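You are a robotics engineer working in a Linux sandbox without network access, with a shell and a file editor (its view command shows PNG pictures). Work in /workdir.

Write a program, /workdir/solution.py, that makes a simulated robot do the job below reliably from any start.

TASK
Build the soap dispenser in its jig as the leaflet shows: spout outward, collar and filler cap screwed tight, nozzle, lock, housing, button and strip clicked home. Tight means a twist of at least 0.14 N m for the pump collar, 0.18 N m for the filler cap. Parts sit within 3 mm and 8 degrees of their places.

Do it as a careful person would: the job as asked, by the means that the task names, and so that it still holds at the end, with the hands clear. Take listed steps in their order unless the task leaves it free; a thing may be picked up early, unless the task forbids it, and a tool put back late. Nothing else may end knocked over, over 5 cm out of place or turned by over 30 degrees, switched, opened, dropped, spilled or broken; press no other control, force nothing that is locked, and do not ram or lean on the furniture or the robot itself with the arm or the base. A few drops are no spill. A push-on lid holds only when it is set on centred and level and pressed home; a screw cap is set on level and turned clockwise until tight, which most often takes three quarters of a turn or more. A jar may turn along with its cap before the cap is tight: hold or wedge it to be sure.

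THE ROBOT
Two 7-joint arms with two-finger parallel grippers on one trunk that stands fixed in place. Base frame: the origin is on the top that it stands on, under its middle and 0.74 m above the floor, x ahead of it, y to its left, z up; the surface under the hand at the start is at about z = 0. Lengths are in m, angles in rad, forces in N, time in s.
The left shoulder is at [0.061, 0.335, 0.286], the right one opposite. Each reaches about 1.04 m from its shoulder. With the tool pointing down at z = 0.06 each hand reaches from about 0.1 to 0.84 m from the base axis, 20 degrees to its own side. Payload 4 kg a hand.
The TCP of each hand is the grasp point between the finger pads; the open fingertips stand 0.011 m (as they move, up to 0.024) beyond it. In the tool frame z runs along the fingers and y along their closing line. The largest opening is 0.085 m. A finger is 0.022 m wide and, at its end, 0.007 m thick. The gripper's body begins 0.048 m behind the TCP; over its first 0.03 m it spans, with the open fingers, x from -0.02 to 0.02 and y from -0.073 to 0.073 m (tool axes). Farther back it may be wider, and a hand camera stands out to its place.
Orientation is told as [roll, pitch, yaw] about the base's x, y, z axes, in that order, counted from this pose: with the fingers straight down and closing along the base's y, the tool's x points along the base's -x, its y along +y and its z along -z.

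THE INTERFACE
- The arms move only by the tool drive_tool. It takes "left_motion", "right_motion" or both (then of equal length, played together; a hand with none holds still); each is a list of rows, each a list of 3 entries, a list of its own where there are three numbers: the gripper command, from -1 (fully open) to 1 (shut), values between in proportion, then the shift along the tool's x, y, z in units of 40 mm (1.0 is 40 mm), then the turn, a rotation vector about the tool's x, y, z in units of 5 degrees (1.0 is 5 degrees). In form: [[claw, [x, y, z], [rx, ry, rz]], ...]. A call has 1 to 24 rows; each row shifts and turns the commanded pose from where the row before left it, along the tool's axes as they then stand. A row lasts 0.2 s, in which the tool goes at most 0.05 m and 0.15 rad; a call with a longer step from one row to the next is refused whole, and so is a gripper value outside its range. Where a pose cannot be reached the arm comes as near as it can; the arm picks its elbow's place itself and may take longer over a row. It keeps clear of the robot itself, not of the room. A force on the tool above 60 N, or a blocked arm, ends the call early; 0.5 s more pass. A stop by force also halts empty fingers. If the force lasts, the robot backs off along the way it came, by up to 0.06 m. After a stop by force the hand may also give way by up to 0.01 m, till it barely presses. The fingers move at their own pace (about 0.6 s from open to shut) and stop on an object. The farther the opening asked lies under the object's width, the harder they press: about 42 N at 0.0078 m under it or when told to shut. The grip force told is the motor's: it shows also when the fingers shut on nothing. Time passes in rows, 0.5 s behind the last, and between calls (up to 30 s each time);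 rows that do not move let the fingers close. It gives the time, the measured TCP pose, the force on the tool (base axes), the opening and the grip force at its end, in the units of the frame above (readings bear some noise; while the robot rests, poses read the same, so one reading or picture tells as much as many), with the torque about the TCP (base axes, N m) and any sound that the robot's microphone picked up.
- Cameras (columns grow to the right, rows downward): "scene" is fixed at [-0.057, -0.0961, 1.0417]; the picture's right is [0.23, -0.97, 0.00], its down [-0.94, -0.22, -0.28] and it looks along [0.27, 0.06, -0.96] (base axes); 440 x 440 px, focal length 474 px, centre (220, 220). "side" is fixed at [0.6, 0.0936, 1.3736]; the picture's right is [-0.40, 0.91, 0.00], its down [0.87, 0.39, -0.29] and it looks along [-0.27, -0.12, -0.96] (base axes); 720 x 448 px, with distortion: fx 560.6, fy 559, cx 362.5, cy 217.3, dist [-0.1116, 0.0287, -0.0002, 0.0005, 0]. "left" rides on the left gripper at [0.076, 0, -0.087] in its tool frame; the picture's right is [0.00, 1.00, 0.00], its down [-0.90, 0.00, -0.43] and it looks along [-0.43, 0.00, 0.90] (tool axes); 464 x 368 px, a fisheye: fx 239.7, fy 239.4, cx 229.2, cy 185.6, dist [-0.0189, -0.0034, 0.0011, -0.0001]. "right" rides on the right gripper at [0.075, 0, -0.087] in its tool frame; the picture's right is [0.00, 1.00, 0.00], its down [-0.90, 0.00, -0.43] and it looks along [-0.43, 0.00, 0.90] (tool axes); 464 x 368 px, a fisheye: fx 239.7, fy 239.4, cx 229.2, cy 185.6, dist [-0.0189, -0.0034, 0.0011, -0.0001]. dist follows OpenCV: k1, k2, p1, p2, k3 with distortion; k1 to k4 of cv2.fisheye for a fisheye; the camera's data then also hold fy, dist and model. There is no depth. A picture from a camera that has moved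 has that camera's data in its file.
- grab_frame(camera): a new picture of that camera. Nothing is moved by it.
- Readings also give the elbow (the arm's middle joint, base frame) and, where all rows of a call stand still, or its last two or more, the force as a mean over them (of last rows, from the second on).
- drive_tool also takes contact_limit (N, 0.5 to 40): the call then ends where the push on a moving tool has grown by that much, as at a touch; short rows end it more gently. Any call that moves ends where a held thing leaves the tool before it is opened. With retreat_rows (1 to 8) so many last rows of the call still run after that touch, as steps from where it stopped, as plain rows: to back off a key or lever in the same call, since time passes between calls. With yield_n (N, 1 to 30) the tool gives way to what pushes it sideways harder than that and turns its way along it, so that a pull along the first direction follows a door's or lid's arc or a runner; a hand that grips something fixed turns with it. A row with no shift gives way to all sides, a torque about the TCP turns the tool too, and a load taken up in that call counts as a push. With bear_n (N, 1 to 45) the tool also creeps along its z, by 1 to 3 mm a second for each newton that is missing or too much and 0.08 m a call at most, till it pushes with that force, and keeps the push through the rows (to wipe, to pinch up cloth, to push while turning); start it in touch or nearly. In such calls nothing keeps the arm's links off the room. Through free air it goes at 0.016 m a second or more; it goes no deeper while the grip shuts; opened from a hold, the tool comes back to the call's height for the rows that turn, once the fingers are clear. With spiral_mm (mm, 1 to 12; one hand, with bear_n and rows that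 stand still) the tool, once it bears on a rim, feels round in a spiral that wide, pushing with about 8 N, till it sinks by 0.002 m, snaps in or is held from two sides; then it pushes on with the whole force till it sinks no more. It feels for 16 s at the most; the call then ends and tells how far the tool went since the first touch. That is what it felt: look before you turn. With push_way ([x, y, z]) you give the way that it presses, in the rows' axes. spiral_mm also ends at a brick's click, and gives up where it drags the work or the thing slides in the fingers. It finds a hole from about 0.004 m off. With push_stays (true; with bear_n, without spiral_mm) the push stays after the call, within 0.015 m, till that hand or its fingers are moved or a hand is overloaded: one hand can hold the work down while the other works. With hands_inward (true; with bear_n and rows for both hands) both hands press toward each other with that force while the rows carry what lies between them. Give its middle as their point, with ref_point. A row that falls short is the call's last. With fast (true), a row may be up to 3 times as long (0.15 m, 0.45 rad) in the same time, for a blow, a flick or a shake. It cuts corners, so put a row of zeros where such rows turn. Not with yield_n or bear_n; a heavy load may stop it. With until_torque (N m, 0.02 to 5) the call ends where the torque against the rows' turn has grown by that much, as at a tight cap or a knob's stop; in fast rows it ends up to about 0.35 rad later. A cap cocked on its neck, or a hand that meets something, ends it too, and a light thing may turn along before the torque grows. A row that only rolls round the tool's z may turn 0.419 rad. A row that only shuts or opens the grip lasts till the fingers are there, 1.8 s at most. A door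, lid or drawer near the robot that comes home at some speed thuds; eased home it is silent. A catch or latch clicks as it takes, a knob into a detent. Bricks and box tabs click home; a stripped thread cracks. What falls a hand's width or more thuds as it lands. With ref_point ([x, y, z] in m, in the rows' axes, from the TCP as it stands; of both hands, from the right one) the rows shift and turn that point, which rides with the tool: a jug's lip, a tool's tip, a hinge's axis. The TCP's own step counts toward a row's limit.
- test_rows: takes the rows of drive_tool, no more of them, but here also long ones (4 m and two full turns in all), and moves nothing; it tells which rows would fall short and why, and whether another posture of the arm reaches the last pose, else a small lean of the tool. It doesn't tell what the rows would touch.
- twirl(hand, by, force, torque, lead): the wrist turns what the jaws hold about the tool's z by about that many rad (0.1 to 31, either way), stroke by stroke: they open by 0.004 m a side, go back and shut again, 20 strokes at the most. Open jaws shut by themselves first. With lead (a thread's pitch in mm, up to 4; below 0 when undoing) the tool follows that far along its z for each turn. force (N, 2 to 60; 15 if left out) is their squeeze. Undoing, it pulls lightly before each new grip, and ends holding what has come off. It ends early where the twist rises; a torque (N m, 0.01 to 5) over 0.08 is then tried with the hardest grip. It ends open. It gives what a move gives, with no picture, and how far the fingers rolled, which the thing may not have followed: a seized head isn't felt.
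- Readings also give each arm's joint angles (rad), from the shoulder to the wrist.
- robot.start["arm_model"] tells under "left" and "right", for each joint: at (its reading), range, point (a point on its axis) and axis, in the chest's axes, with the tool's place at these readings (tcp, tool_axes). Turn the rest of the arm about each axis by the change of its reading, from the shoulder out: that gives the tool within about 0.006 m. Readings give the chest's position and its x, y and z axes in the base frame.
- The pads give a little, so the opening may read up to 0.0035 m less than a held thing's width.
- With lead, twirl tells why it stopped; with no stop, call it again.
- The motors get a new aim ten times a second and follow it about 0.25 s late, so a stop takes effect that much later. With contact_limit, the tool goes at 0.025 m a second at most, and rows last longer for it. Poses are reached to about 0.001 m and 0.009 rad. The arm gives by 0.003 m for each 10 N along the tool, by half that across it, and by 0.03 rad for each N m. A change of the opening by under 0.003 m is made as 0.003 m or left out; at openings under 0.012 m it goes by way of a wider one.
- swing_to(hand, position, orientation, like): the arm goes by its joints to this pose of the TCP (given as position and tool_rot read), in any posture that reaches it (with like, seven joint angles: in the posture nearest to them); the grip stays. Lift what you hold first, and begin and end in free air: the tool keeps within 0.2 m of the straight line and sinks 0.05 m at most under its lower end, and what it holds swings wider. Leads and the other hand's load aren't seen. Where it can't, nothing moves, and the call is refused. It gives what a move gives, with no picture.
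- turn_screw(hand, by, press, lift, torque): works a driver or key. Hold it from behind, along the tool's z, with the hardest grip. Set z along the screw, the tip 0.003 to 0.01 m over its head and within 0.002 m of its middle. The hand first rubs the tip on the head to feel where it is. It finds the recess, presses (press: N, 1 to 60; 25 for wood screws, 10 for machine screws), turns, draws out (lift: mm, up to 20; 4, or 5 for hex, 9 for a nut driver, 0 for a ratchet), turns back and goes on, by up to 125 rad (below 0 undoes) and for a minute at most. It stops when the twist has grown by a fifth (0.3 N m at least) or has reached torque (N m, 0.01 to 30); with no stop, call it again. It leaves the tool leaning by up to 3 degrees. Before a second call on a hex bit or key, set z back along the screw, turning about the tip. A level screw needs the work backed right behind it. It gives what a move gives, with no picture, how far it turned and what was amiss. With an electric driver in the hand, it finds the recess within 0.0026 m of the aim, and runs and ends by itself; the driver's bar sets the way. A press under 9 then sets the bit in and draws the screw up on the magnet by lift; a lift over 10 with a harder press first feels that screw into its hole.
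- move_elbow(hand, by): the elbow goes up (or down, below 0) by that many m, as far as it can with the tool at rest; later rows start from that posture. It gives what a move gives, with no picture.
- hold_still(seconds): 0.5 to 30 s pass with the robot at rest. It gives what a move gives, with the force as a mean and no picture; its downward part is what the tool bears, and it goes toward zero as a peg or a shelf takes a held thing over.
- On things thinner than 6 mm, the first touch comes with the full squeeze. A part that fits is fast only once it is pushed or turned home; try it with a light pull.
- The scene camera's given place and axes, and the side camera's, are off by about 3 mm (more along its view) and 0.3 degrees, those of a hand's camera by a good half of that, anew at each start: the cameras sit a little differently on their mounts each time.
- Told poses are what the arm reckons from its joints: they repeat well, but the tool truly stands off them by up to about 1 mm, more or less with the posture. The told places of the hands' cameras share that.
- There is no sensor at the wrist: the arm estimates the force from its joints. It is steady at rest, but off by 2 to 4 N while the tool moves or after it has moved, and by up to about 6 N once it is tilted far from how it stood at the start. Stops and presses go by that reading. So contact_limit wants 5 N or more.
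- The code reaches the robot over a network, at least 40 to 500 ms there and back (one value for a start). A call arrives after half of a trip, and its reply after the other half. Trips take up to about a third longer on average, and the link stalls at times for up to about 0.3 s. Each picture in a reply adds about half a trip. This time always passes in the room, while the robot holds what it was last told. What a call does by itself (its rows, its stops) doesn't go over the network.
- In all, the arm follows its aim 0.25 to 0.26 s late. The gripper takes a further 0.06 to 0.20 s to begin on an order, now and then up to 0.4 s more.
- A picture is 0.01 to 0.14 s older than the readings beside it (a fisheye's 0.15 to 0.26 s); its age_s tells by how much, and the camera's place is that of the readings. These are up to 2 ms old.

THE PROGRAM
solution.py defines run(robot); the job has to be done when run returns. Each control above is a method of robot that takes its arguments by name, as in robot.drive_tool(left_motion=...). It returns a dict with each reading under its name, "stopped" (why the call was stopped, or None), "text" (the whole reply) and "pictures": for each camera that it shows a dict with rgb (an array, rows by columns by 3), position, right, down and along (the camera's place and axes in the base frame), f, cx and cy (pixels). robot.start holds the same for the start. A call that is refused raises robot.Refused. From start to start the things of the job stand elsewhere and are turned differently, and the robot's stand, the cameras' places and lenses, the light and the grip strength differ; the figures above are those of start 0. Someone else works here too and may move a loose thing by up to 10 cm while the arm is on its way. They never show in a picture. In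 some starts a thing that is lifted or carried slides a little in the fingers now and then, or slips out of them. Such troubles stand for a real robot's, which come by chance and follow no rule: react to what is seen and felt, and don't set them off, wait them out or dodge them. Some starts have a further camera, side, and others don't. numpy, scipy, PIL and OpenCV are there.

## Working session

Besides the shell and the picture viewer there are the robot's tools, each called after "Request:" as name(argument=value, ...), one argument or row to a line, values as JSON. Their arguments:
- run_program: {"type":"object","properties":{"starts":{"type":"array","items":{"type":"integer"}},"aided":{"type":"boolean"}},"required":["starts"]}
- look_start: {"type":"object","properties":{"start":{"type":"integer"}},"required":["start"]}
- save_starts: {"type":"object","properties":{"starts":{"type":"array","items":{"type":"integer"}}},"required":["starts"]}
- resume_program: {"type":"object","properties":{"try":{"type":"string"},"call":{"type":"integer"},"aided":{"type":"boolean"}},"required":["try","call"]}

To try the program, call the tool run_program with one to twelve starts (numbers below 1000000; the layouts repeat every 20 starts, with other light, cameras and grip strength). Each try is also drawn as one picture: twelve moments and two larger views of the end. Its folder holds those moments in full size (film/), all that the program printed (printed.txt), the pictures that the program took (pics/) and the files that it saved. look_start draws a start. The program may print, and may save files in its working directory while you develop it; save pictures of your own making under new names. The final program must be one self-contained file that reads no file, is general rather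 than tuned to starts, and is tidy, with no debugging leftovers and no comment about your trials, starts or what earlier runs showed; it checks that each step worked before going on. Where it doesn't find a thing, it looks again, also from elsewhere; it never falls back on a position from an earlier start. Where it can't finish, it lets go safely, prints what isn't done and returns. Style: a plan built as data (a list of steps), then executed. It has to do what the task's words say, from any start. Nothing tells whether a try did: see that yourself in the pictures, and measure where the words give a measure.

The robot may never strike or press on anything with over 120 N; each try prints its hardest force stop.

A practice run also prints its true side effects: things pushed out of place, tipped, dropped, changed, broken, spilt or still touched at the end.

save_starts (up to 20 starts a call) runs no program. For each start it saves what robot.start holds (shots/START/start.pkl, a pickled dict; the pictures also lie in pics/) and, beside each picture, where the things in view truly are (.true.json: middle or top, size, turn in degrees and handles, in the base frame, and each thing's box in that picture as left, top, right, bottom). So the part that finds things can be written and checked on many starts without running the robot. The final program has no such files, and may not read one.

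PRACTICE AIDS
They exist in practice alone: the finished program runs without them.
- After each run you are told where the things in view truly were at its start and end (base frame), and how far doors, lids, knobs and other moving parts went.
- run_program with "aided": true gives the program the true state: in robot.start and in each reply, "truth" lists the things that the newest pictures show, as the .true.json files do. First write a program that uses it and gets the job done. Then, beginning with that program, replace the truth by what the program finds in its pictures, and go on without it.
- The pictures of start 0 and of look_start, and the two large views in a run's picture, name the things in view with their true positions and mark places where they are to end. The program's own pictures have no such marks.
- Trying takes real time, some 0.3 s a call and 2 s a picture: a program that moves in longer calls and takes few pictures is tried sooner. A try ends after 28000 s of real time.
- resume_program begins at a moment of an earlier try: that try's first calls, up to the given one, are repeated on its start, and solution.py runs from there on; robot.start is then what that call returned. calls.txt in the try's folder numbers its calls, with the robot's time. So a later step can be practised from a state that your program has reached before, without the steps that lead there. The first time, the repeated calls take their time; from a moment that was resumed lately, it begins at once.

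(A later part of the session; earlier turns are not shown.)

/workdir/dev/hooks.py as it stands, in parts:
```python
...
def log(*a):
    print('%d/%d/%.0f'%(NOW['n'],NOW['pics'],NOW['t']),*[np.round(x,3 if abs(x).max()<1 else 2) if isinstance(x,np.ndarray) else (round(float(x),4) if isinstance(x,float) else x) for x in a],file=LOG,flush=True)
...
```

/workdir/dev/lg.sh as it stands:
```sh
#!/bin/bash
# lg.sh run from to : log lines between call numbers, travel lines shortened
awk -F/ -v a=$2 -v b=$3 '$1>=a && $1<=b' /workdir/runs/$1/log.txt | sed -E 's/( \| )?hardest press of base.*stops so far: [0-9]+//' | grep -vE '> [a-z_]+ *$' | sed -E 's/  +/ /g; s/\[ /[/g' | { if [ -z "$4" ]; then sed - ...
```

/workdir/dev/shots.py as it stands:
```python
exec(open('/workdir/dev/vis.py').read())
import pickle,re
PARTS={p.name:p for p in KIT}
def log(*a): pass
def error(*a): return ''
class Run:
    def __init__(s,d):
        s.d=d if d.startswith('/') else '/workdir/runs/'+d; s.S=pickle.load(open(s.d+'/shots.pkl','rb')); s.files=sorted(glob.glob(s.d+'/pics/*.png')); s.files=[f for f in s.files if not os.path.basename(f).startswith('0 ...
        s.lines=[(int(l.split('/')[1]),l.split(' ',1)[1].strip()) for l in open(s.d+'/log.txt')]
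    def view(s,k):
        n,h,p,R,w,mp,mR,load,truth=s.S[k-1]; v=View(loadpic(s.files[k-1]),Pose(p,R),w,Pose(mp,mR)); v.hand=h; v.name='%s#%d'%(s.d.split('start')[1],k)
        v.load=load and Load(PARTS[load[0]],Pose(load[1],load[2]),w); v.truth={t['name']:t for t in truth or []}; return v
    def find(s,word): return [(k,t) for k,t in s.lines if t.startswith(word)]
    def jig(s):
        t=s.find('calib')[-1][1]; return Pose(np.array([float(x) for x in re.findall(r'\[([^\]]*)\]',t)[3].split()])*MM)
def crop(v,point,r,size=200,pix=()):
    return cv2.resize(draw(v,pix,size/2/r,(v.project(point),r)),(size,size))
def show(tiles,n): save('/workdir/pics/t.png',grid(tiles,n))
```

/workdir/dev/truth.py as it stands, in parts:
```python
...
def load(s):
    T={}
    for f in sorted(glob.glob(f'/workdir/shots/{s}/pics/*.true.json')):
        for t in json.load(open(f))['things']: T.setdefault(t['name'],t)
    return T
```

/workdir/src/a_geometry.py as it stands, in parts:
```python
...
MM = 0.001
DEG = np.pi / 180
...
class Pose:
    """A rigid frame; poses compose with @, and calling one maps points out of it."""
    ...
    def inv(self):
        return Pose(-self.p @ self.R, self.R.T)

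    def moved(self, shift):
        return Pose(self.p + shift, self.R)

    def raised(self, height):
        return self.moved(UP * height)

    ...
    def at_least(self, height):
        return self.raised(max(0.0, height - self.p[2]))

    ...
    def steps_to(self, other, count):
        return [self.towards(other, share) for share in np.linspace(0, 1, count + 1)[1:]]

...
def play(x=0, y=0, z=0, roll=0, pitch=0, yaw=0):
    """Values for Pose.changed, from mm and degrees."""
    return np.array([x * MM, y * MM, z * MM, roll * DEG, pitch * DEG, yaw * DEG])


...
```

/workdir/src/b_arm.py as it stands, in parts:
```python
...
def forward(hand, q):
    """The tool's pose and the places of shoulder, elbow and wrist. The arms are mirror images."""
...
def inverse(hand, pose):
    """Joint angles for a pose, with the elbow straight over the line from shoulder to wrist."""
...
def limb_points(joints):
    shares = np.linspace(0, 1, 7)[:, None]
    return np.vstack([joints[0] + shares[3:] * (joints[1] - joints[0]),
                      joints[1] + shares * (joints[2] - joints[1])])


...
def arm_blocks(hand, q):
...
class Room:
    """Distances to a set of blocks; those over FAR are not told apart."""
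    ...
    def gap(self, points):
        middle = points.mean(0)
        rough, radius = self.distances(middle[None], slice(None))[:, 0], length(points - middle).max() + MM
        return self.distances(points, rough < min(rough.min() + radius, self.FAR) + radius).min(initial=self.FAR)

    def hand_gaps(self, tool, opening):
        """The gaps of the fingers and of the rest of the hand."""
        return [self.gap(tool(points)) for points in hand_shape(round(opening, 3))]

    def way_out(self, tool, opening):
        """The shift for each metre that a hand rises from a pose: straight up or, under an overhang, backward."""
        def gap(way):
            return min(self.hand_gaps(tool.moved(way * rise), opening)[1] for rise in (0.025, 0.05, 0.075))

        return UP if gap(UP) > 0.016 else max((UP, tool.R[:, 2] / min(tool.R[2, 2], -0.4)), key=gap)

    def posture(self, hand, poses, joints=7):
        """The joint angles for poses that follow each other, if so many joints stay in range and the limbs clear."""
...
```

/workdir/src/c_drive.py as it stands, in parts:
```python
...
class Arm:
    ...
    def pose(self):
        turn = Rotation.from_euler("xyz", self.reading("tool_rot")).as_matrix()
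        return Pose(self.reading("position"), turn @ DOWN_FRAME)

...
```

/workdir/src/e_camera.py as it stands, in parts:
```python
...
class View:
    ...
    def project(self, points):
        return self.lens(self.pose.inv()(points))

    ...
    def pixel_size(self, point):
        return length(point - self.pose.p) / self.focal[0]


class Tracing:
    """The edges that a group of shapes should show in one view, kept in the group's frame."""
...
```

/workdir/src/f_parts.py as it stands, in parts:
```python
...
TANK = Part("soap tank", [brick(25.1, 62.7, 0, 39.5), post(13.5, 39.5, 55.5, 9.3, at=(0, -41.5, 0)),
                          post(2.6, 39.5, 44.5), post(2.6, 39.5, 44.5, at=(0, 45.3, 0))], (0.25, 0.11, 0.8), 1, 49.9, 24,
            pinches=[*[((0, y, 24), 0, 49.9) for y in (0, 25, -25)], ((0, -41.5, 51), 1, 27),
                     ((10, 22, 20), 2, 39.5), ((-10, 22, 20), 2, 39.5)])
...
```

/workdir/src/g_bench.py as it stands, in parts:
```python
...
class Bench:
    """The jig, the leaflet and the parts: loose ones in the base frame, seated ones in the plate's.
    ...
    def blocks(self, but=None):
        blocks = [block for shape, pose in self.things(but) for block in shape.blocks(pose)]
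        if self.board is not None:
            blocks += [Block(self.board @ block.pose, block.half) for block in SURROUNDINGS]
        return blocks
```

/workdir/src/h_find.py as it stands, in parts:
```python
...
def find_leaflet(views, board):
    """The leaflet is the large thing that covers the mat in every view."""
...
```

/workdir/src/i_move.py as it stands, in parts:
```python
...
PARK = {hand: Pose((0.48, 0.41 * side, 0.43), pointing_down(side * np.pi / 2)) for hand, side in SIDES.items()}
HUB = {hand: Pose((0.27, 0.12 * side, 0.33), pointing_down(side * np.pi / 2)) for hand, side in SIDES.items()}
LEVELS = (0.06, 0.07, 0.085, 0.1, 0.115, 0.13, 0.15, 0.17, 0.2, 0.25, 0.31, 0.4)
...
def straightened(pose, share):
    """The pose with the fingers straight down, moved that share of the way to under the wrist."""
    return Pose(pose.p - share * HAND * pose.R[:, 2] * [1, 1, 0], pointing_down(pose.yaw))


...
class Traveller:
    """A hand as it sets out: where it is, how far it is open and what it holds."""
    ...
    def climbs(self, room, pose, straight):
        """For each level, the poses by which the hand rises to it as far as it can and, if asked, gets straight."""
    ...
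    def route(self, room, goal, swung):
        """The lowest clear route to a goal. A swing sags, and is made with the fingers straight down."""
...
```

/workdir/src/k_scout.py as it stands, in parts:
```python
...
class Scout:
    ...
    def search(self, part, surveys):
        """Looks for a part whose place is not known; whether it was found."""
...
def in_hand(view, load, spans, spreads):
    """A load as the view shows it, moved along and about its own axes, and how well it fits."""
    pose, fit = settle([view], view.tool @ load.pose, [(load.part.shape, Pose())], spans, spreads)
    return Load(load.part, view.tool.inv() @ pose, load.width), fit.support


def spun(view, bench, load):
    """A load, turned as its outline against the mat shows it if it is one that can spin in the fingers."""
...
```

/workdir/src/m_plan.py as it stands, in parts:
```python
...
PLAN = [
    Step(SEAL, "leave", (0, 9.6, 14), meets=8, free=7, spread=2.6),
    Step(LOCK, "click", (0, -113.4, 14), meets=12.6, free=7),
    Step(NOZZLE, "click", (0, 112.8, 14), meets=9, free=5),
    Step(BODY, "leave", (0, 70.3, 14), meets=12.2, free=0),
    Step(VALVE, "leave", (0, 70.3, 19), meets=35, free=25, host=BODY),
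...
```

```bash
cd /workdir && cat > /tmp/held2.py <<'E'
import sys,time
exec(open('/workdir/dev/shots.py').read())
from collections import defaultdict
A=defaultdict(list); tiles=[]
for d in sorted(glob.glob('/workdir/runs/02[134]_*')):
    r=Run(d)
    try: B=Bench(); B.board=B.plate=r.jig()
    except Exception: continue
    held=[k for k,t in r.find('held')]
    for k,t in r.find('beside'):
        if k>len(r.S): continue
        v=r.view(k)
        if not v.load: continue
        h=r.view(max(j for j in held if j<k)); name=v.load.part.name; part=v.load.part
        if part.spins: v.load=spun(v,B,v.load)
        L0,s0=in_hand(v,v.load,play(),play(.01,.01,.01)); Lw,sw=in_hand(v,v.load,play(y=6),play(0.4,0.8,0.4))
        dx=(Lw.pose.p-v.load.pose.p)/MM
        T,T0=v.truth.get(name),h.truth.get(name)
        q=v.tool.inv()(T['centre'])-h.tool.inv()(T0['centre']) if T and T0 else np.zeros(3)
        A[name].append((dx[0]-0.65*dx[2],sw))
        if abs(dx[0]-0.65*dx[2])>0.9 or abs(q[2])>0.0018 or sw<0.3:
            print(len(tiles)//2,v.name,name,'s0 %.2f sw %.2f'%(s0,sw),np.round(dx,1),'true',np.round(q/MM,1),T and T['tilt'])
            for u in (h,v):
                P=u.tool@v.load.pose; tr=Tracing(u,P,[(part.shape,Pose())]); c=P(part.shape.middle); tiles.append(crop(u,c,15+0.6*part.shape.size.max()/u.pixel_size(c),160,u.project(P(tr.points))))
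for n in A: a=np.array(A[n]); print(n,len(a),np.round(np.percentile(a[:,0],[10,50,90]),2),np.round(np.percentile(a[:,1],[0,10,50]),2))
show(tiles[:64],8)
E
python3 /tmp/held2.py
```

```text
0 13#20 tank seal s0 0.25 sw 0.50 [-1.2 -0.3  0.1] true [-0.4 -0.4 -0.2] 2
1 13#41 pump body s0 0.32 sw 0.58 [-0.9 -0.1  0.2] true [ 0.4 -0.6 -0.2] 0
2 13#84 soap tank s0 0.32 sw 0.36 [-0.5 -0.3  0.4] true [ 1.4 -0.7  3.7] 1
3 13#90 front strip s0 0.59 sw 0.70 [-0.4 -0.1  0.9] true [-0.1 -0.1  0.6] 0
4 14#27 lock barrel s0 0.24 sw 0.54 [-5.9 -0.5  0.1] true [ 0.2 -0.5 -0.3] 2
5 15#35 soap nozzle s0 0.54 sw 0.59 [ 0.1 -0.1  0.2] true [-1.2  2.1  2.5] 0
6 15#89 front strip s0 0.25 sw 0.75 [ 1.  1. -0.] true [0.9 0.1 0.1] 0
7 19#83 soap tank s0 0.25 sw 0.60 [ 0.6  1.3 -0.7] true [0.9 0.2 0.2] 0
8 19#89 front strip s0 0.30 sw 0.71 [-0.9  1.   0.5] true [-0.6 -0.1  0.1] 0
9 27#27 lock barrel s0 0.49 sw 0.61 [-1.  -0.1  0.2] true [ 0.2 -0.4 -0.2] 0
10 8#71 pump spring s0 0.47 sw 0.63 [-1.5  0.4 -0.1] true [-0.4  0.1 -0.4] 0
11 8#77 blue piston s0 0.49 sw 0.59 [-1.  -0.1  0.2] true [ 0.3 -0.4  0.4] 1
12 8#115 filler sieve s0 0.28 sw 0.51 [-0.9 -0.1  0.1] true [ 0.4 -0.5  0. ] 1
13 9#28 lock barrel s0 0.49 sw 0.50 [-0.9  0.1  0.1] true [0.1 0.4 0.2] 1
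14 9#35 soap nozzle s0 0.22 sw 0.28 [-1.   0.2  0.1] true [0.1 1.3 0.7] 0
15 9#47 check valve s0 0.27 sw 0.40 [-0.9  0.2  0. ] true [-0.2 -0.3  0.5] 1
16 0#44 soap nozzle s0 0.33 sw 0.60 [1.5 0.5 0.3] true [ 0.2 -0.1  3.5] 1
17 0#107 soap tank s0 0.35 sw 0.64 [ 2.6 -0.6  0.3] true [-1.1 -0.   0.3] 0
18 9#21 tank seal s0 0.00 sw 0.00 [-0. -0.  0.] true [ 0.4 -0.2  0.8] 2
19 9#28 lock barrel s0 0.00 sw 0.00 [ 0. -0. -0.] true [-0.8 -0.8 -0.1] 0
20 9#35 soap nozzle s0 0.16 sw 0.37 [ 5.9  2.9 -0.1] true [-0.   0.3 -0.1] 1
21 9#42 pump body s0 0.05 sw 0.14 [ 2.3 -0.9 -0.3] true [0.4 0.3 0.5] 0
22 9#48 check valve s0 0.00 sw 0.00 [ 0. -0. -0.] true [-0.2 -0.3  0.2] 1
23 9#71 pump spring s0 0.05 sw 0.07 [-2.2  0.   0. ] true [0.  0.9 0.5] 1
24 9#77 blue piston s0 0.01 sw 0.01 [-6. -0. -0.] true [ 0.3  0.3 -0.3] 1
25 9#84 pump collar s0 0.05 sw 0.11 [ 2.9 -0.3 -0.2] true [-0.1  0.6 -0.5] 0
26 9#90 pump housing s0 0.00 sw 0.00 [0. 0. 0.] true [ 0.1  0.7 -0.3] 0
27 9#97 push button s0 0.00 sw 0.00 [-0.  0.  0.] true [ 0.1 -0.2  0.4] 0
28 9#103 soap tank s0 0.14 sw 0.15 [ 0.2  0.2 -0.1] true [-0.6 -0.2 -0.2] 1
29 9#109 front strip s0 0.03 sw 0.05 [-6.1  0.  -0. ] true [ 0.2 -0.7  0.5] 0
30 9#115 filler sieve s0 0.00 sw 0.00 [ 0. -0.  0.] true [-0.  -0.3  0.3] 1
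31 9#121 filler cap s0 0.00 sw 0.00 [ 0. -0. -0.] true [0.7 0.4 0.3] 0
tank seal 14 [-0.43 -0.04  0.41] [0.   0.5  0.57]
lock barrel 12 [-1.1  -0.38  0.26] [0.   0.49 0.56]
soap nozzle 12 [-0.59 -0.38  1.16] [0.28 0.39 0.63]
pump body 11 [-0.54 -0.03  0.24] [0.14 0.56 0.6 ]
check valve 11 [-0.61  0.    0.3 ] [0.   0.32 0.49]
pump spring 11 [-1.5  -0.09  0.21] [0.07 0.53 0.58]
blue piston 11 [-1.14 -0.66 -0.37] [0.01 0.47 0.61]
pump collar 10 [-0.31  0.21  1.  ] [0.11 0.61 0.7 ]
pump housing 10 [-0.16  0.02  0.26] [0.   0.58 0.7 ]
push button 10 [-0.22  0.06  0.34] [0.   0.41 0.52]
soap tank 11 [-0.52  0.25  1.12] [0.15 0.36 0.54]
front strip 10 [-1.77 -0.37  0.39] [0.05 0.61 0.69]
filler sieve 9 [-0.72 -0.18  0.03] [0.   0.37 0.49]
filler cap 9 [-0.52 -0.18  0.37] [0.   0.58 0.77]
```

View /workdir/pics/t.png

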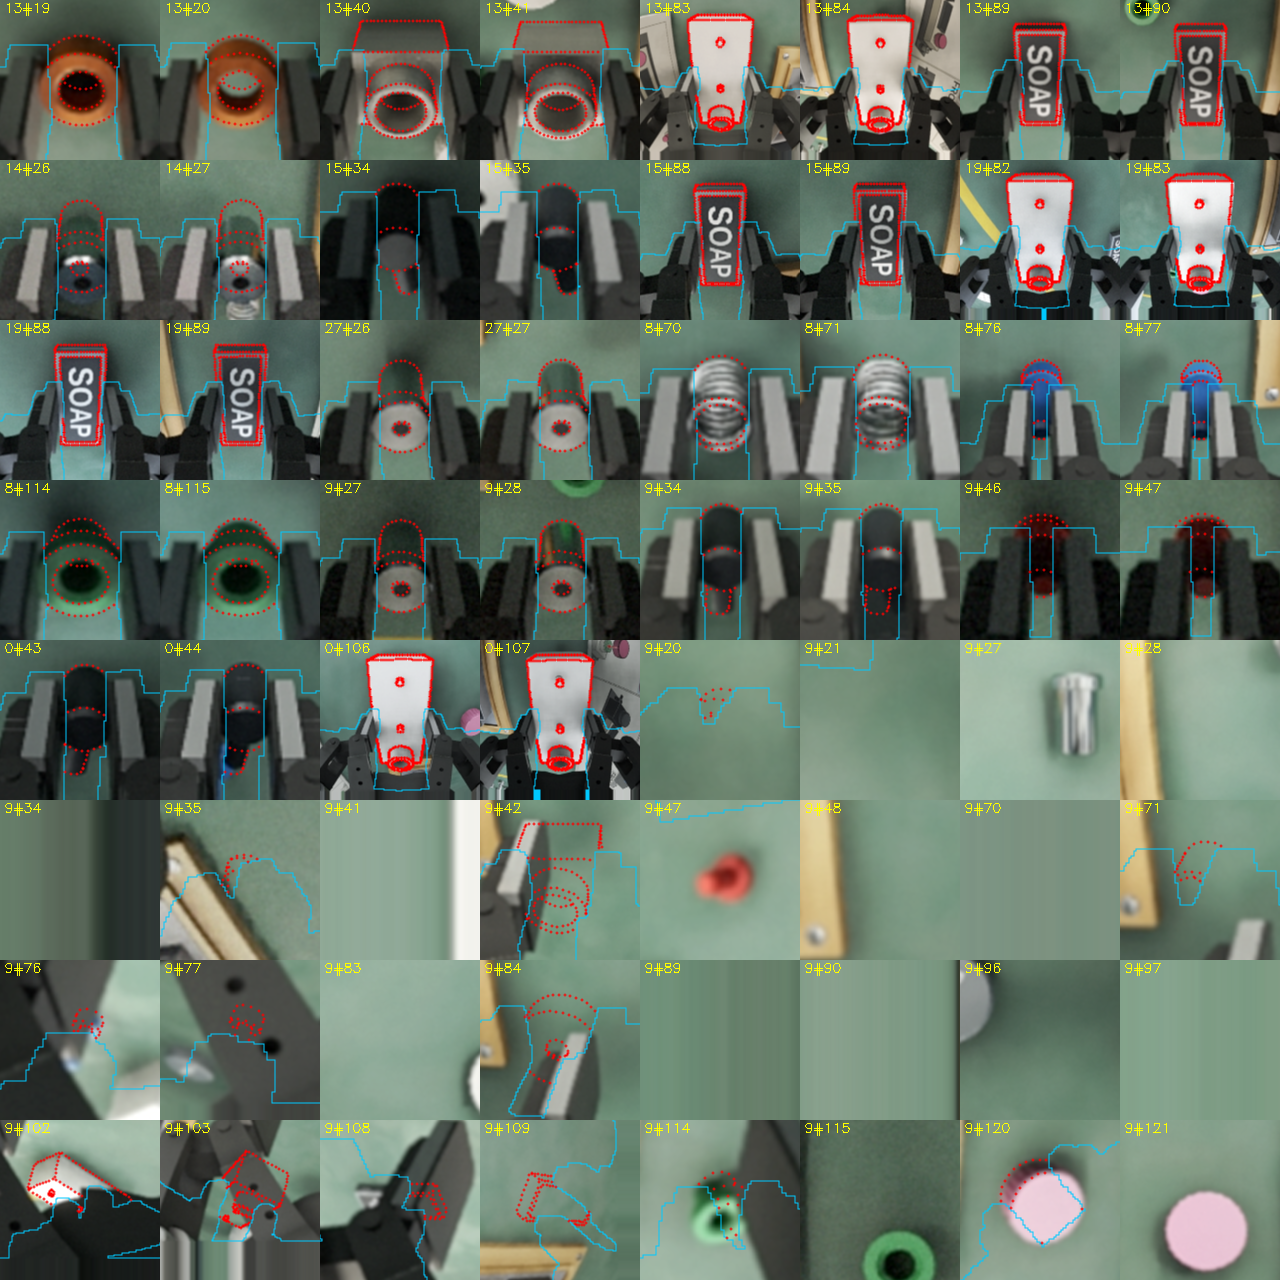

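```bash
cd /workdir && ls runs/024_start9/pics | head -8; ls runs/024_start9/pics | wc -l; ls runs/024_start9/pics | grep -vE "left|right"; python3 - <<'E'
import glob,re,numpy as np
from collections import defaultdict
D=defaultdict(list)
for d in sorted(glob.glob('/workdir/runs/02[134]_*')):
    part=None; ins=False
    for l in open(d+'/log.txt'):
        m=re.search(r' pick (\w+ \w+) ',l)
        if m: part=m.group(1); ins=False
        if ' again ' in l: ins=True; first=True; continue
        if ins and re.search(r'\d+:-?[\d.]+\[',l):
            st=re.findall(r'(-?\d+):(-?[\d.]+)\[[^\]]*\]\((-?\d+),(-?\d+),(-?\d+)\)',l)
            f=np.array([[float(x) for x in s] for s in st])
            if first: D[part].append('%s:%.0f@%.0f>%.0f'%(d.split('start')[1],f[:-1,4].max()-f[0,4] if len(f)>1 else 0,f[f[:-1,4].argmax(),1] if len(f)>1 else 0,f[-1,1]))
            first=False
for p in D: print(p,' '.join(D[p]))
E
```

```text
000_left.json
000_left.png
000_right.json
000_right.png
000_scene.json
000_scene.png
000_side.json
000_side.png
256
000_scene.json
000_scene.png
000_side.json
000_side.png
tank seal 13:1@9>4 14:0@11>4 15:1@4>3 16:0@11>4 19:2@6>5 27:1@5>4 40:1@6>4 5:1@8>5 57:0@12>4 6:1@9>4 8:0@11>5 9:1@5>4 0:2@5>4 9:0@11>4
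lock barrel 13:6@8>6 14:9@12>12 15:4@8>6 19:3@8>5 27:4@7>5 40:4@7>5 57:4@8>6 6:4@8>5 8:3@7>5 9:4@7>6 0:4@8>6 9:5@8>6
soap nozzle 13:6@6>5 14:5@5>5 15:9@6>6 19:6@5>5 27:5@5>5 40:6@5>4 57:6@5>5 6:5@5>4 8:5@5>4 9:7@5>4 0:10@7>6 9:7@5>5
pump body 13:8@0>0 14:9@-0>-0 15:10@0>0 19:9@-0>-0 27:10@0>0 40:8@0>0 57:10@0>0 8:11@0>0 9:9@0>0 0:9@-0>-0 9:9@0>0
check valve 13:5@33>20 14:1@35>21 15:1@34>21 19:4@33>21 27:4@33>21 40:1@31>21 57:1@32>22 8:0@38>21 9:0@37>21 0:9@32>21 9:5@33>21
pump spring 13:1@31>18 14:1@29>18 15:1@28>18 19:1@32>18 27:0@35>18 40:6@32>18 57:3@19>18 8:0@35>18 9:2@26>18 0:1@28>18 9:1@32>18
blue piston 13:4@0>0 14:5@-0>-0 15:4@0>-0 19:3@-0>-0 27:5@-0>-0 40:2@0>-0 57:4@0>0 8:3@-0>-0 9:4@-0>-0 0:5@-0>-0 9:3@-0>-0
pump collar 13:11@7>7 14:10@7>7 15:6@8>8 19:9@7>7 27:11@8>8 40:10@7>7 8:12@7>7 9:5@7>7 0:8@6>6 9:11@7>6
pump housing 13:7@2>2 14:6@2>2 15:7@2>2 19:5@2>2 27:5@2>2 40:5@2>2 8:6@2>1 9:5@2>2 0:5@2>2 9:4@2>1
push button 13:5@0>-0 14:0@14>-0 15:1@1>-0 19:6@1>-0 27:1@1>-0 40:0@14>-0 8:4@0>-1 9:2@1>-0 0:5@0>-0 9:5@0>-0
soap tank 13:11@3>3 14:5@-1>-1 15:4@-1>-1 19:2@-1>-1 27:5@-1>-1 40:10@12>11 8:5@-0>-0 9:4@-0>-0 0:11@4>4 9:3@-0>-0
front strip 13:8@2>2 14:10@5>5 15:7@0>0 19:8@1>1 27:12@4>4 40:8@4>4 8:6@4>0 9:7@4>4 9:12@4>4
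filler sieve 13:10@0>0 14:9@0>0 15:4@-0>-0 19:2@-0>-0 27:6@-0>-0 40:6@1>1 8:7@-0>-0 9:9@0>0 9:8@-0>-0
filler cap 13:7@6>6 14:5@5>5 15:7@6>6 19:5@6>6 27:9@6>6 40:9@6>6 8:10@6>6 9:7@5>5 9:8@6>6
```

```bash
cd /workdir && ls runs/024_start9/pics/*.png | xargs -n1 basename | head -30 | tr '\n' ' '; python3 -c "
import pickle
S=pickle.load(open('/workdir/runs/024_start9/shots.pkl','rb')); print(len(S),[(s[0],s[1]) for s in S[:24]])"; W=250 bash dev/lg.sh 024_start9 187 263 | cut -c1-260;  W=250 bash dev/lg.sh 024_start9 802 852
```

```text
000_left.png 000_right.png 000_scene.png 000_side.png 009_right.png 013_right.png 017_right.png 022_right.png 028_left.png 032_left.png 037_left.png 041_left.png 049_right.png 053_right.png 057_right.png 061_right.png 070_left.png 074_left.png 078_left.png 081_left.png 089_left.png 093_left.png 098_left.png 1002_left.png 1005_left.png 106_left.png 113_left.png 120_left.png 135_left.png 139_left.png 124 [(7, 'right'), (11, 'right'), (14, 'right'), (18, 'right'), (22, 'left'), (26, 'left'), (29, 'left'), (33, 'left'), (39, 'right'), (42, 'right'), (45, 'right'), (48, 'right'), (55, 'left'), (58, 'left'), (61, 'left'), (64, 'left'), (70, 'left'), (73, 'left'), (77, 'left'), (84, 'left'), (91, 'left'), (97, 'left'), (111, 'left'), (114, 'left')]
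187/31/343 in place lock barrel 0.6193 176 ERR [-0.2 1.5 -0. ] tilt 2/0 yaw -0
187/31/343 travel left swing 1 10 1 z 0.16 0.19 [0.197 0.254 0.19 ] -160.0 0.0 [0.87 0.38 0.01 1.91 -0. 0.85 -2.42] [0.51 -0.21 0. 2.46 0. 0.89 -0.86]
190/32/351 inspect soap nozzle [1.29 0.98 0.94 0.87 0.55 0.46] ERR [0.1 0.7 0.2] tilt 90/90 yaw 1
190/32/351 pick soap nozzle left moving [0.274 0.283 0.027] -152.1662 35.0 0.0424 0.0264
191/32/354 travel left swing 1 3 5 z 0.19 0.13 [0.274 0.283 0.09 ] -152.1662 35.0 [0.49 -0.21 -0.01 2.46 -0. 0.89 -0.84] [0.21 0.12 0. 2.45 -0. 0.57 -0.7 ]
195/32/363 width 0.0264 0.0264 17.0 [-0.054 -0.333 -0.764]
196/32/364 travel left swing 5 16 5 z 0.15 0.15 [0.49 0.311 0.041] 90.0 55.0 [-0.09 0.73 0.01 2.11 -0.28 0.9 -0.14] [0.04 0.47 0. 1.8 0. 0.87 1.53]
208/32/389 14:14.5[0.0,0.4](-1,1,-2) 12:12.1[-0.1,0.3](2,0,-2) 10:10.2[-0.2,0.1](2,1,-2) 8:8.3[-0.2,-0.1](-2,0,-1) 6:6.2[-0.1,-0.2](-1,-1,-1) 4:3.9[-0.3,-0.3](0,-0,0) 2:2.7[0.0,-0.0](-0,-1,-1) -0:0.8[0.1,-0.3](-0,-0,0) -2:0.8[0.1,-0.2](-1,0,4) 
211/32/393 TROUBLE soap nozzle there is no clear way for the left hand
215/32/398 travel left rows 1 9 1 z 0.13 0.43 [0.48 0.41 0.43] 90.0 0.0 [-0.72 0.88 -0.35 1.7 -0.64 1.16 2.43] [-0.19 0.28 0. 1.13 0. 1.73 1.76]
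216/32/402 travel right swing 1 11 1 z 0.4301 0.33 [0.27 -0.12 0.33] -90.0 0.0 [-0.2 0.28 -0.02 1.13 0. 1.73 1.76] [0.79 -0.02 0. 1.81 0. 1.36 0.79]
217/32/406 travel right swing 1 13 1 z 0.33 0.115 [0.467 0.225 0.11 ] -109.0 0.0 [0.59 -0.02 -0.19 1.81 -0. 1.35 0.8 ] [0.94 1.11 0. 0.61 0. 1.42 0.3 ]
221/33/412 inspect soap nozzle [1.38 0.88 0.83 0.73 0.29 -0.01] ERR [0.9 0.6 -0.5] tilt 0/0 yaw 1
221/33/412 travel right swing 1 13 1 z 0.115 0.33 [0.27 -0.12 0.33] -90.0 0.0 [0.92 1.12 -0.04 0.62 0.04 1.41 0.28] [0.79 -0.02 0. 1.81 0. 1.36 0.79]
223/33/417 travel right swing 1 11 1 z 0.33 0.43 [0.48 -0.41 0.43] -90.0 0.0 [0.71 -0.02 -0.07 1.81 -0. 1.35 0.79] [-0.19 0.28 0. 1.13 0. 1.73 1.76]
224/33/421 pick soap nozzle left [0.497 0.293 0.036] -167.9033 0.0 0.0308 0.0148
225/33/422 travel left swing 1 14 1 z 0.43 0.13 [0.497 0.293 0.088] -167.9033 0.0 [-0.31 0.29 -0.18 1.12 0.05 1.73 1.71] [0.09 0.51 0. 1.8 -0. 0.83 -0.3 ]
229/33/433 width 0.0148 0.0148 31.0 [-0.387 0.227 0.804]
231/34/435 held [-0.81 -0.315 0.956] sup 0.2933 ERR [0.6 -0. -0.6] tilt 1/0 yaw -0
232/34/436 travel left swing 1 14 1 z 0.15 0.15 [0.41 0.183 0.08 ] 90.9085 0.0 [0.08 0.65 0. 1.87 -0.01 0.63 -0.28] [0.4 0.37 0. 1.96 0. 0.8 1.16]
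237/35/445 beside 0.4247 ERR [0.1 -0.6 -0.8] tilt 1/0 yaw -0
237/35/445 plate [-1.92 -1.3 -0.07] -0.2007 sup 0.6682 727
238/35/445 travel left rows 1 4 1 z 0.085 0.085 [0.315 0.142 0.066] 91.0092 0.0 [0.39 0.51 -0. 2.05 0. 0.58 1.16] [0.64 0.41 0. 2.24 -0. 0.49 0.92]
243/36/450 plate [0.709 -0.323 0.344] -0.269 sup 0.6462 1158
243/36/450 again [0.844 -0.323 0. ] pose [-0.048 -0.117 0.048] ERR [0.5 -0.8 -0.4] tilt 1/0 yaw 2
249/36/458 12:11.5[-0.1,0.2](0,0,0) 9:9.3[0.3,-0.0](0,-0,0) 6:7.2[0.1,0.1](2,-0,5) 3:5.1[0.2,-0.0](2,3,7) 2:4.8[0.3,-0.0](2,3,8) 
251/36/460 > drive_tool heard: snap
251/36/460 0:4.0[0.2,0.0](0,2,11) -2:0.2[0.4,0.0](1,2,6) CLICK
256/36/465 travel left rows 1 4 1 z 0.0904 0.16 [0.316 0.03 0.16 ] 90.0 0.0 [0.6 0.4 -0.04 2.23 0.03 0.51 0.94] [0.86 0.38 0. 1.91 0. 0.85 0.71]
263/38/480 in place soap nozzle 0.6845 187 ERR [-0.3 -0.1 -0.5] tilt 0/0 yaw 3
263/38/480 travel left swing 1 24 1 z 0.16 0.33 [0.27 0.12 0.33] 90.0 0.0 [0.87 0.38 0.01 1.91 -0. 0.85 -2.43] [0.79 -0.02 0. 1.81 0. 1.36 0.79]
802/106/1439 in place soap tank 0.8979 979 ERR [-0.4 0.5 -0.3] tilt 0/0 yaw -1
802/106/1439 travel left swing 1 35 1 z 0.16 0.15 [0.212 -0.133 0.11 ] 5.0 0.0 [0.87 0.38 0.01 1.91 -0. 0.85 -2.43] [1.25 0.58 0. 1.6 0. 0.96 1.8 ]
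806/107/1455 inspect front strip [1.64] ERR [-0.2 0.6 -0.5] tilt 0/0 yaw -0
806/107/1455 pick front strip left [0.139 -0.139 0.027] 5.5849 0.0 0.0441 0.0281
808/107/1457 travel left rows 1 2 1 z 0.11 0.0877 [0.139 -0.139 0.088] 5.5849 0.0 [1.21 0.64 -0.07 1.64 0.05 0.86 1.76] [1.4 0.65 0. 1.71 -0. 0.78 1.64]
811/107/1463 width 0.0281 0.0281 32.4 [-0.467 -0.289 0.37 ]
813/108/1464 held [-1.67 0.3 1.36] sup 0.6772 ERR [0.9 -0.2 -1.4] tilt 0/0 yaw -0
814/108/1466 travel left swing 1 12 1 z 0.1 0.1 [0.203 0.058 0.065] 89.4035 0.0 [1.37 0.72 -0.06 1.74 0.06 0.68 1.59] [1.09 0.36 0. 2.25 0. 0.53 0.49]
819/109/1474 beside 0.6239 ERR [-0.4 1.1 -0.9] tilt 0/0 yaw 0
819/109/1474 plate [-0.17 -1.09 -0.46] -0.0323 sup 0.4883 471
819/109/1474 host [0.05 -0.14 0. -0. -0. 4.21] sup 0.4345 152
820/109/1474 travel left rows 1 5 1 z 0.115 0.115 [0.316 0.017 0.102] 90.2088 0.0 [1.06 0.45 -0.03 2.29 0.03 0.4 0.47] [0.88 0.48 0. 1.93 0. 0.73 0.68]
825/110/1479 plate [-0.446 0.92 -0.122] -0.4299 sup 0.656 544
825/110/1479 host [-0.01 0.1 -0. 0. -0. -1.37] sup 0.7132 231
825/110/1479 again [-0.45 1.16 0. ] pose [-0.17 -0.503 0.812] ERR [-0.4 0.4 -0.3] tilt 0/0 yaw 0
831/110/1487 7:7.7[-0.6,-0.4](2,-0,-2) 4:4.6[-0.6,-0.1](0,-0,-1) 1:3.7[-0.2,-0.2](-1,2,3) -2:3.6[0.0,-0.2](-2,3,10) -2:3.5[0.0,-0.1](-2,4,10) 
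836/110/1494 4:3.5[0.0,-0.2](-1,-1,-1) 1:0.3[-0.1,-0.7](-0,0,2) -2:0.3[0.0,-0.6](-1,-0,6) 
840/110/1499 > drive_tool heard: snap
840/110/1499 -4:0.2[0.3,-0.1](-2,1,10) -6:-0.1[0.4,0.1](-1,1,14) -8:-0.2[0.6,-0.3](-1,3,18) -10:-0.9[0.7,-0.1](-2,4,19) CLICK
845/110/1505 travel left rows 1 1 1 z 0.1302 0.16 [0.316 0.03 0.16 ] 90.0 0.0 [0.86 0.46 -0.03 1.92 0.02 0.77 0.68] [0.86 0.38 0. 1.91 0. 0.85 0.71]
852/112/1519 in place front strip 0.4355 705 ERR [-0.7 0.9 -0.5] tilt 0/0 yaw -0
852/112/1519 travel left swing 1 24 1 z 0.16 0.43 [0.48 0.41 0.43] 90.0 0.0 [0.89 0.38 0.04 1.91 -0.02 0.86 -2.42] [-0.19 0.28 0. 1.13 0. 1.73 1.76]xargs: basename: terminated by signal 13
```

```bash
cd /workdir && sed -i "s|s.files=sorted(glob.glob(s.d+'/pics/\*.png'));|s.files=sorted(glob.glob(s.d+'/pics/*.png'),key=lambda f:int(os.path.basename(f).split('_')[0]));|" dev/shots.py && cat > /tmp/t3.py <<'E'
exec(open('/workdir/dev/shots.py').read())
r=Run('024_start0'); B=Bench(); B.board=B.plate=r.jig()
B.leaflet=find_leaflet([r.view(k) for k in range(1,9)],B.board); print(B.leaflet.p,B.leaflet.yaw/DEG)
for st in PLAN[:10]: B.seated[st.part]=st.seat
H=pickle.load(open(r.d+'/held.pkl','rb')); h=H[-1]; print(h[0],h[5],h[11])
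tool=Pose(h[5],h[6]); B.loose[TANK]=tool@Pose(h[9],h[10])
room=Room(B.blocks()+arm_blocks('right',inverse('right',PARK['right'])))
for z in (0.072,0.1,0.142,0.17,0.2,0.25):
    p=tool.raised(z-tool.p[2]); print(z,inverse('left',p),room.posture('left',[p],6) is not None,room.hand_gaps(p,0.064),room.way_out(p,0.064), room.gap(limb_points(forward('left',inverse('left',p))[1])))
p=tool.raised(0.142-tool.p[2])
T=Traveller('left',p,h[11],0.064)
for lv,c in zip(LEVELS,T.climbs(room,p,True)): print(lv,c and [np.round(x.p,3) for x in c[::4]])
print(T.route(room,PARK['left'],True),T.route(room,HUB['left'],True))
E
python3 /tmp/t3.py
```

```text
[ 0.55 -0.14  0.  ] -0.09682000479850078
939 [0.51 0.13 0.07] [0.89 1.19 0.24 1.07 0.45 1.6  0.7 ]
0.072 [0.78 1.18 0.   1.06 0.62 1.67 0.59] True [np.float64(0.006894138270024868), np.float64(0.006894055729297421)] [ 0.   -1.43  1.  ] 0.12
0.1 [0.78 1.14 0.   1.07 0.62 1.7  0.61] True [np.float64(0.00689413875335056), np.float64(0.008321785118324853)] [0. 0. 1.] 0.12
0.142 [0.78 1.07 0.   1.06 0.63 1.76 0.65] True [np.float64(0.006898918695444008), np.float64(0.027065341193075146)] [0. 0. 1.] 0.12
0.17 [0.78 1.03 0.   1.05 0.64 1.8  0.68] True [np.float64(0.026391123658089537), np.float64(0.04978521957969756)] [0. 0. 1.] 0.12
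0.2 [0.78 0.99 0.   1.03 0.64 1.84 0.72] True [np.float64(0.05589928568581341), np.float64(0.07803409701662531)] [0. 0. 1.] 0.12
0.25 [0.78 0.94 0.   0.98 0.67 1.93 0.79] True [np.float64(0.1056947832984971), np.float64(0.11953983056168355)] [0. 0. 1.] 0.12
0.06 [array([0.51, 0.13, 0.14]), array([ 0.51, -0.04,  0.14])]
0.07 [array([0.51, 0.13, 0.14]), array([ 0.51, -0.04,  0.14])]
0.085 [array([0.51, 0.13, 0.14]), array([ 0.51, -0.04,  0.14])]
0.1 [array([0.51, 0.13, 0.14]), array([ 0.51, -0.04,  0.14])]
0.115 [array([0.51, 0.13, 0.14]), array([ 0.51, -0.04,  0.14])]
0.13 [array([0.51, 0.13, 0.14]), array([ 0.51, -0.04,  0.14])]
0.15 [array([0.51, 0.13, 0.15]), array([0.51, 0.05, 0.15])]
0.17 [array([0.51, 0.13, 0.17]), array([0.51, 0.13, 0.17])]
0.2 [array([0.51, 0.13, 0.2 ]), array([0.51, 0.13, 0.2 ])]
0.25 [array([0.51, 0.13, 0.25]), array([0.51, 0.13, 0.25])]
0.31 [array([0.51, 0.13, 0.25]), array([0.51, 0.13, 0.31])]
0.4 [array([0.51, 0.13, 0.25]), array([0.51, 0.13, 0.4 ])]
Route(up=[<__main__.Pose object at 0x7ff627e5d5b0>, <__main__.Pose object at 0x7ff627e7f9b0>, <__main__.Pose object at 0x7ff627e7e810>, <__main__.Pose object at 0x7ff627e7e270>, <__main__.Pose object at 0x7ff627e7ebd0>], across=[<__main__.Pose object at 0x7ff627c9b110>, <__main__.Pose object at 0x7ff627c99430>, <__main__.Pose object at 0x7ff627c9af30>, <__main__.Pose object at 0x7ff627c9a3f0>, <__main__.Pose object at 0x7ff627c99e50>, <__main__.Pose object at 0x7ff627c98e90>, <__main__.Pose object at 0x7ff627e7d550>, <__main__.Pose object at 0x7ff627de29f0>, <__main__.Pose object at 0x7ff627de30b0>, <__main__.Pose object at 0x7ff627e7c950>, <__main__.Pose object at 0x7ff627e4cdd0>, <__main__.Pose object at 0x7ff627e4cfb0>, <__main__.Pose object at 0x7ff627e4dbb0>, <__main__.Pose object at 0x7ff627e5e2d0>],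 down=[<__main__.Pose object at 0x7ff62a3e78f0>], joints=array([-0.19,  0.28,  0.  ,  1.13,  0.  ,  1.73,  1.76])) Route(up=[<__main__.Pose object at 0x7ff627e5f290>, <__main__.Pose object at 0x7ff627c9ab70>, <__main__.Pose object at 0x7ff627c99250>, <__main__.Pose object at 0x7ff627c99c70>, <__main__.Pose object at 0x7ff627e7e9f0>], across=[<__main__.Pose object at 0x7ff627e7c1d0>, <__main__.Pose object at 0x7ff627caca70>, <__main__.Pose object at 0x7ff627cad970>, <__main__.Pose object at 0x7ff627cac230>, <__main__.Pose object at 0x7ff627cadf10>, <__main__.Pose object at 0x7ff627cadb50>, <__main__.Pose object at 0x7ff627cae0f0>, <__main__.Pose object at 0x7ff627caecf0>, <__main__.Pose object at 0x7ff627e5c410>], down=[<__main__.Pose object at 0x7ff62a3e7e90>], joints=array([ 0.79, -0.02,  0.  ,  1.81,  0.  ,  1.36,  0.79]))
```

```bash
cd /workdir && cat >> /tmp/t3.py <<'E'
print('-----')
p0=tool.moved(0.07*room.way_out(tool,0.064))
for z in (0.142,0.17,0.2,0.25):
    p=p0.raised(z-p0.p[2]); print(z,p.p,inverse('left',p),room.posture('left',[p],6) is not None,room.hand_gaps(p,0.064),room.way_out(p,0.064), room.gap(limb_points(forward('left',inverse('left',p))[1])))
    for sh in (0,0.35,0.7,1):
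        top=straightened(p,sh).at_least(0.25); print('    ',sh,[(round(room.hand_gaps(q,0.064)[1],3),room.posture('left',[q]) is not None) for q in p.steps_to(top,4)])
T=Traveller('left',p0,h[11],0.064)
for lv,c in zip(LEVELS,T.climbs(room,p0,True)): print(lv,c and [np.round(x.p,3) for x in c[::4]])
E
python3 /tmp/t3.py | sed -n '/-----/,$p' | sed 's/np.float64//g'; tail -3 runs/024_start0/calls.txt; python3 -c "
import json,glob
print(sorted(glob.glob('/workdir/runs/024_start0/film/*'))[-4:])"
```

```text
-----
0.142 [0.51 0.03 0.14] [0.88 1.3  0.   0.53 0.63 2.06 0.77] False [(0.0639570115065278), (0.05577381593420185)] [0. 0. 1.] 0.12
     0 [((0.075), True), ((0.094), True), ((0.113), True), ((0.12), True)]
     0.35 [((0.066), True), ((0.094), True), ((0.113), True), ((0.12), True)]
     0.7 [((0.044), False), ((0.061), True), ((0.077), True), ((0.076), True)]
     1 [((0.026), False), ((0.023), False), ((0.021), False), ((0.001), False)]
0.17 [0.51 0.03 0.17] [0.88 1.27 0.   0.51 0.64 2.1  0.8 ] False [(0.07961441279662144), (0.07143121722429549)] [0. 0. 1.] 0.10585170754222718
     0 [((0.087), True), ((0.102), True), ((0.117), True), ((0.12), True)]
     0.35 [((0.066), False), ((0.102), True), ((0.116), True), ((0.12), True)]
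     0.7 [((0.044), False), ((0.061), False), ((0.076), True), ((0.076), True)]
     1 [((0.025), False), ((0.023), False), ((0.019), False), ((0.001), False)]
0.2 [0.51 0.03 0.2 ] [0.88 1.24 0.   0.47 0.67 2.15 0.85] False [(0.09639019989315034), (0.05917984615833302)] [0. 0. 1.] 0.09303144700030597
     0 [((0.088), True), ((0.11), True), ((0.12), True), ((0.12), True)]
     0.35 [((0.066), False), ((0.106), True), ((0.12), True), ((0.12), True)]
     0.7 [((0.044), False), ((0.061), False), ((0.076), True), ((0.076), True)]
     1 [((0.025), False), ((0.023), False), ((0.019), False), ((0.001), False)]
0.25 [0.51 0.03 0.25] [0.88 1.22 0.   0.36 0.73 2.25 0.95] False [(0.12), (0.04090118687042779)] [0. 0. 1.] 0.08887544134469187
     0 [((0.088), False), ((0.12), True), ((0.12), True), ((0.12), True)]
     0.35 [((0.066), False), ((0.106), True), ((0.12), True), ((0.12), True)]
     0.7 [((0.044), False), ((0.061), False), ((0.076), True), ((0.076), True)]
     1 [((0.025), False), ((0.023), False), ((0.019), False), ((0.001), False)]
0.06 None
0.07 None
0.085 None
0.1 None
0.115 None
0.13 None
0.15 None
0.17 None
0.2 None
0.25 None
0.31 None
0.4 None
977 1946.0 s hold_still
978 1947.1 s hold_still
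979 1948.2 s hold_still
['/workdir/runs/024_start0/film/08_1064s.png', '/workdir/runs/024_start0/film/09_1371s.png', '/workdir/runs/024_start0/film/10_1603s.png', '/workdir/runs/024_start0/film/11_1948s.png']
```

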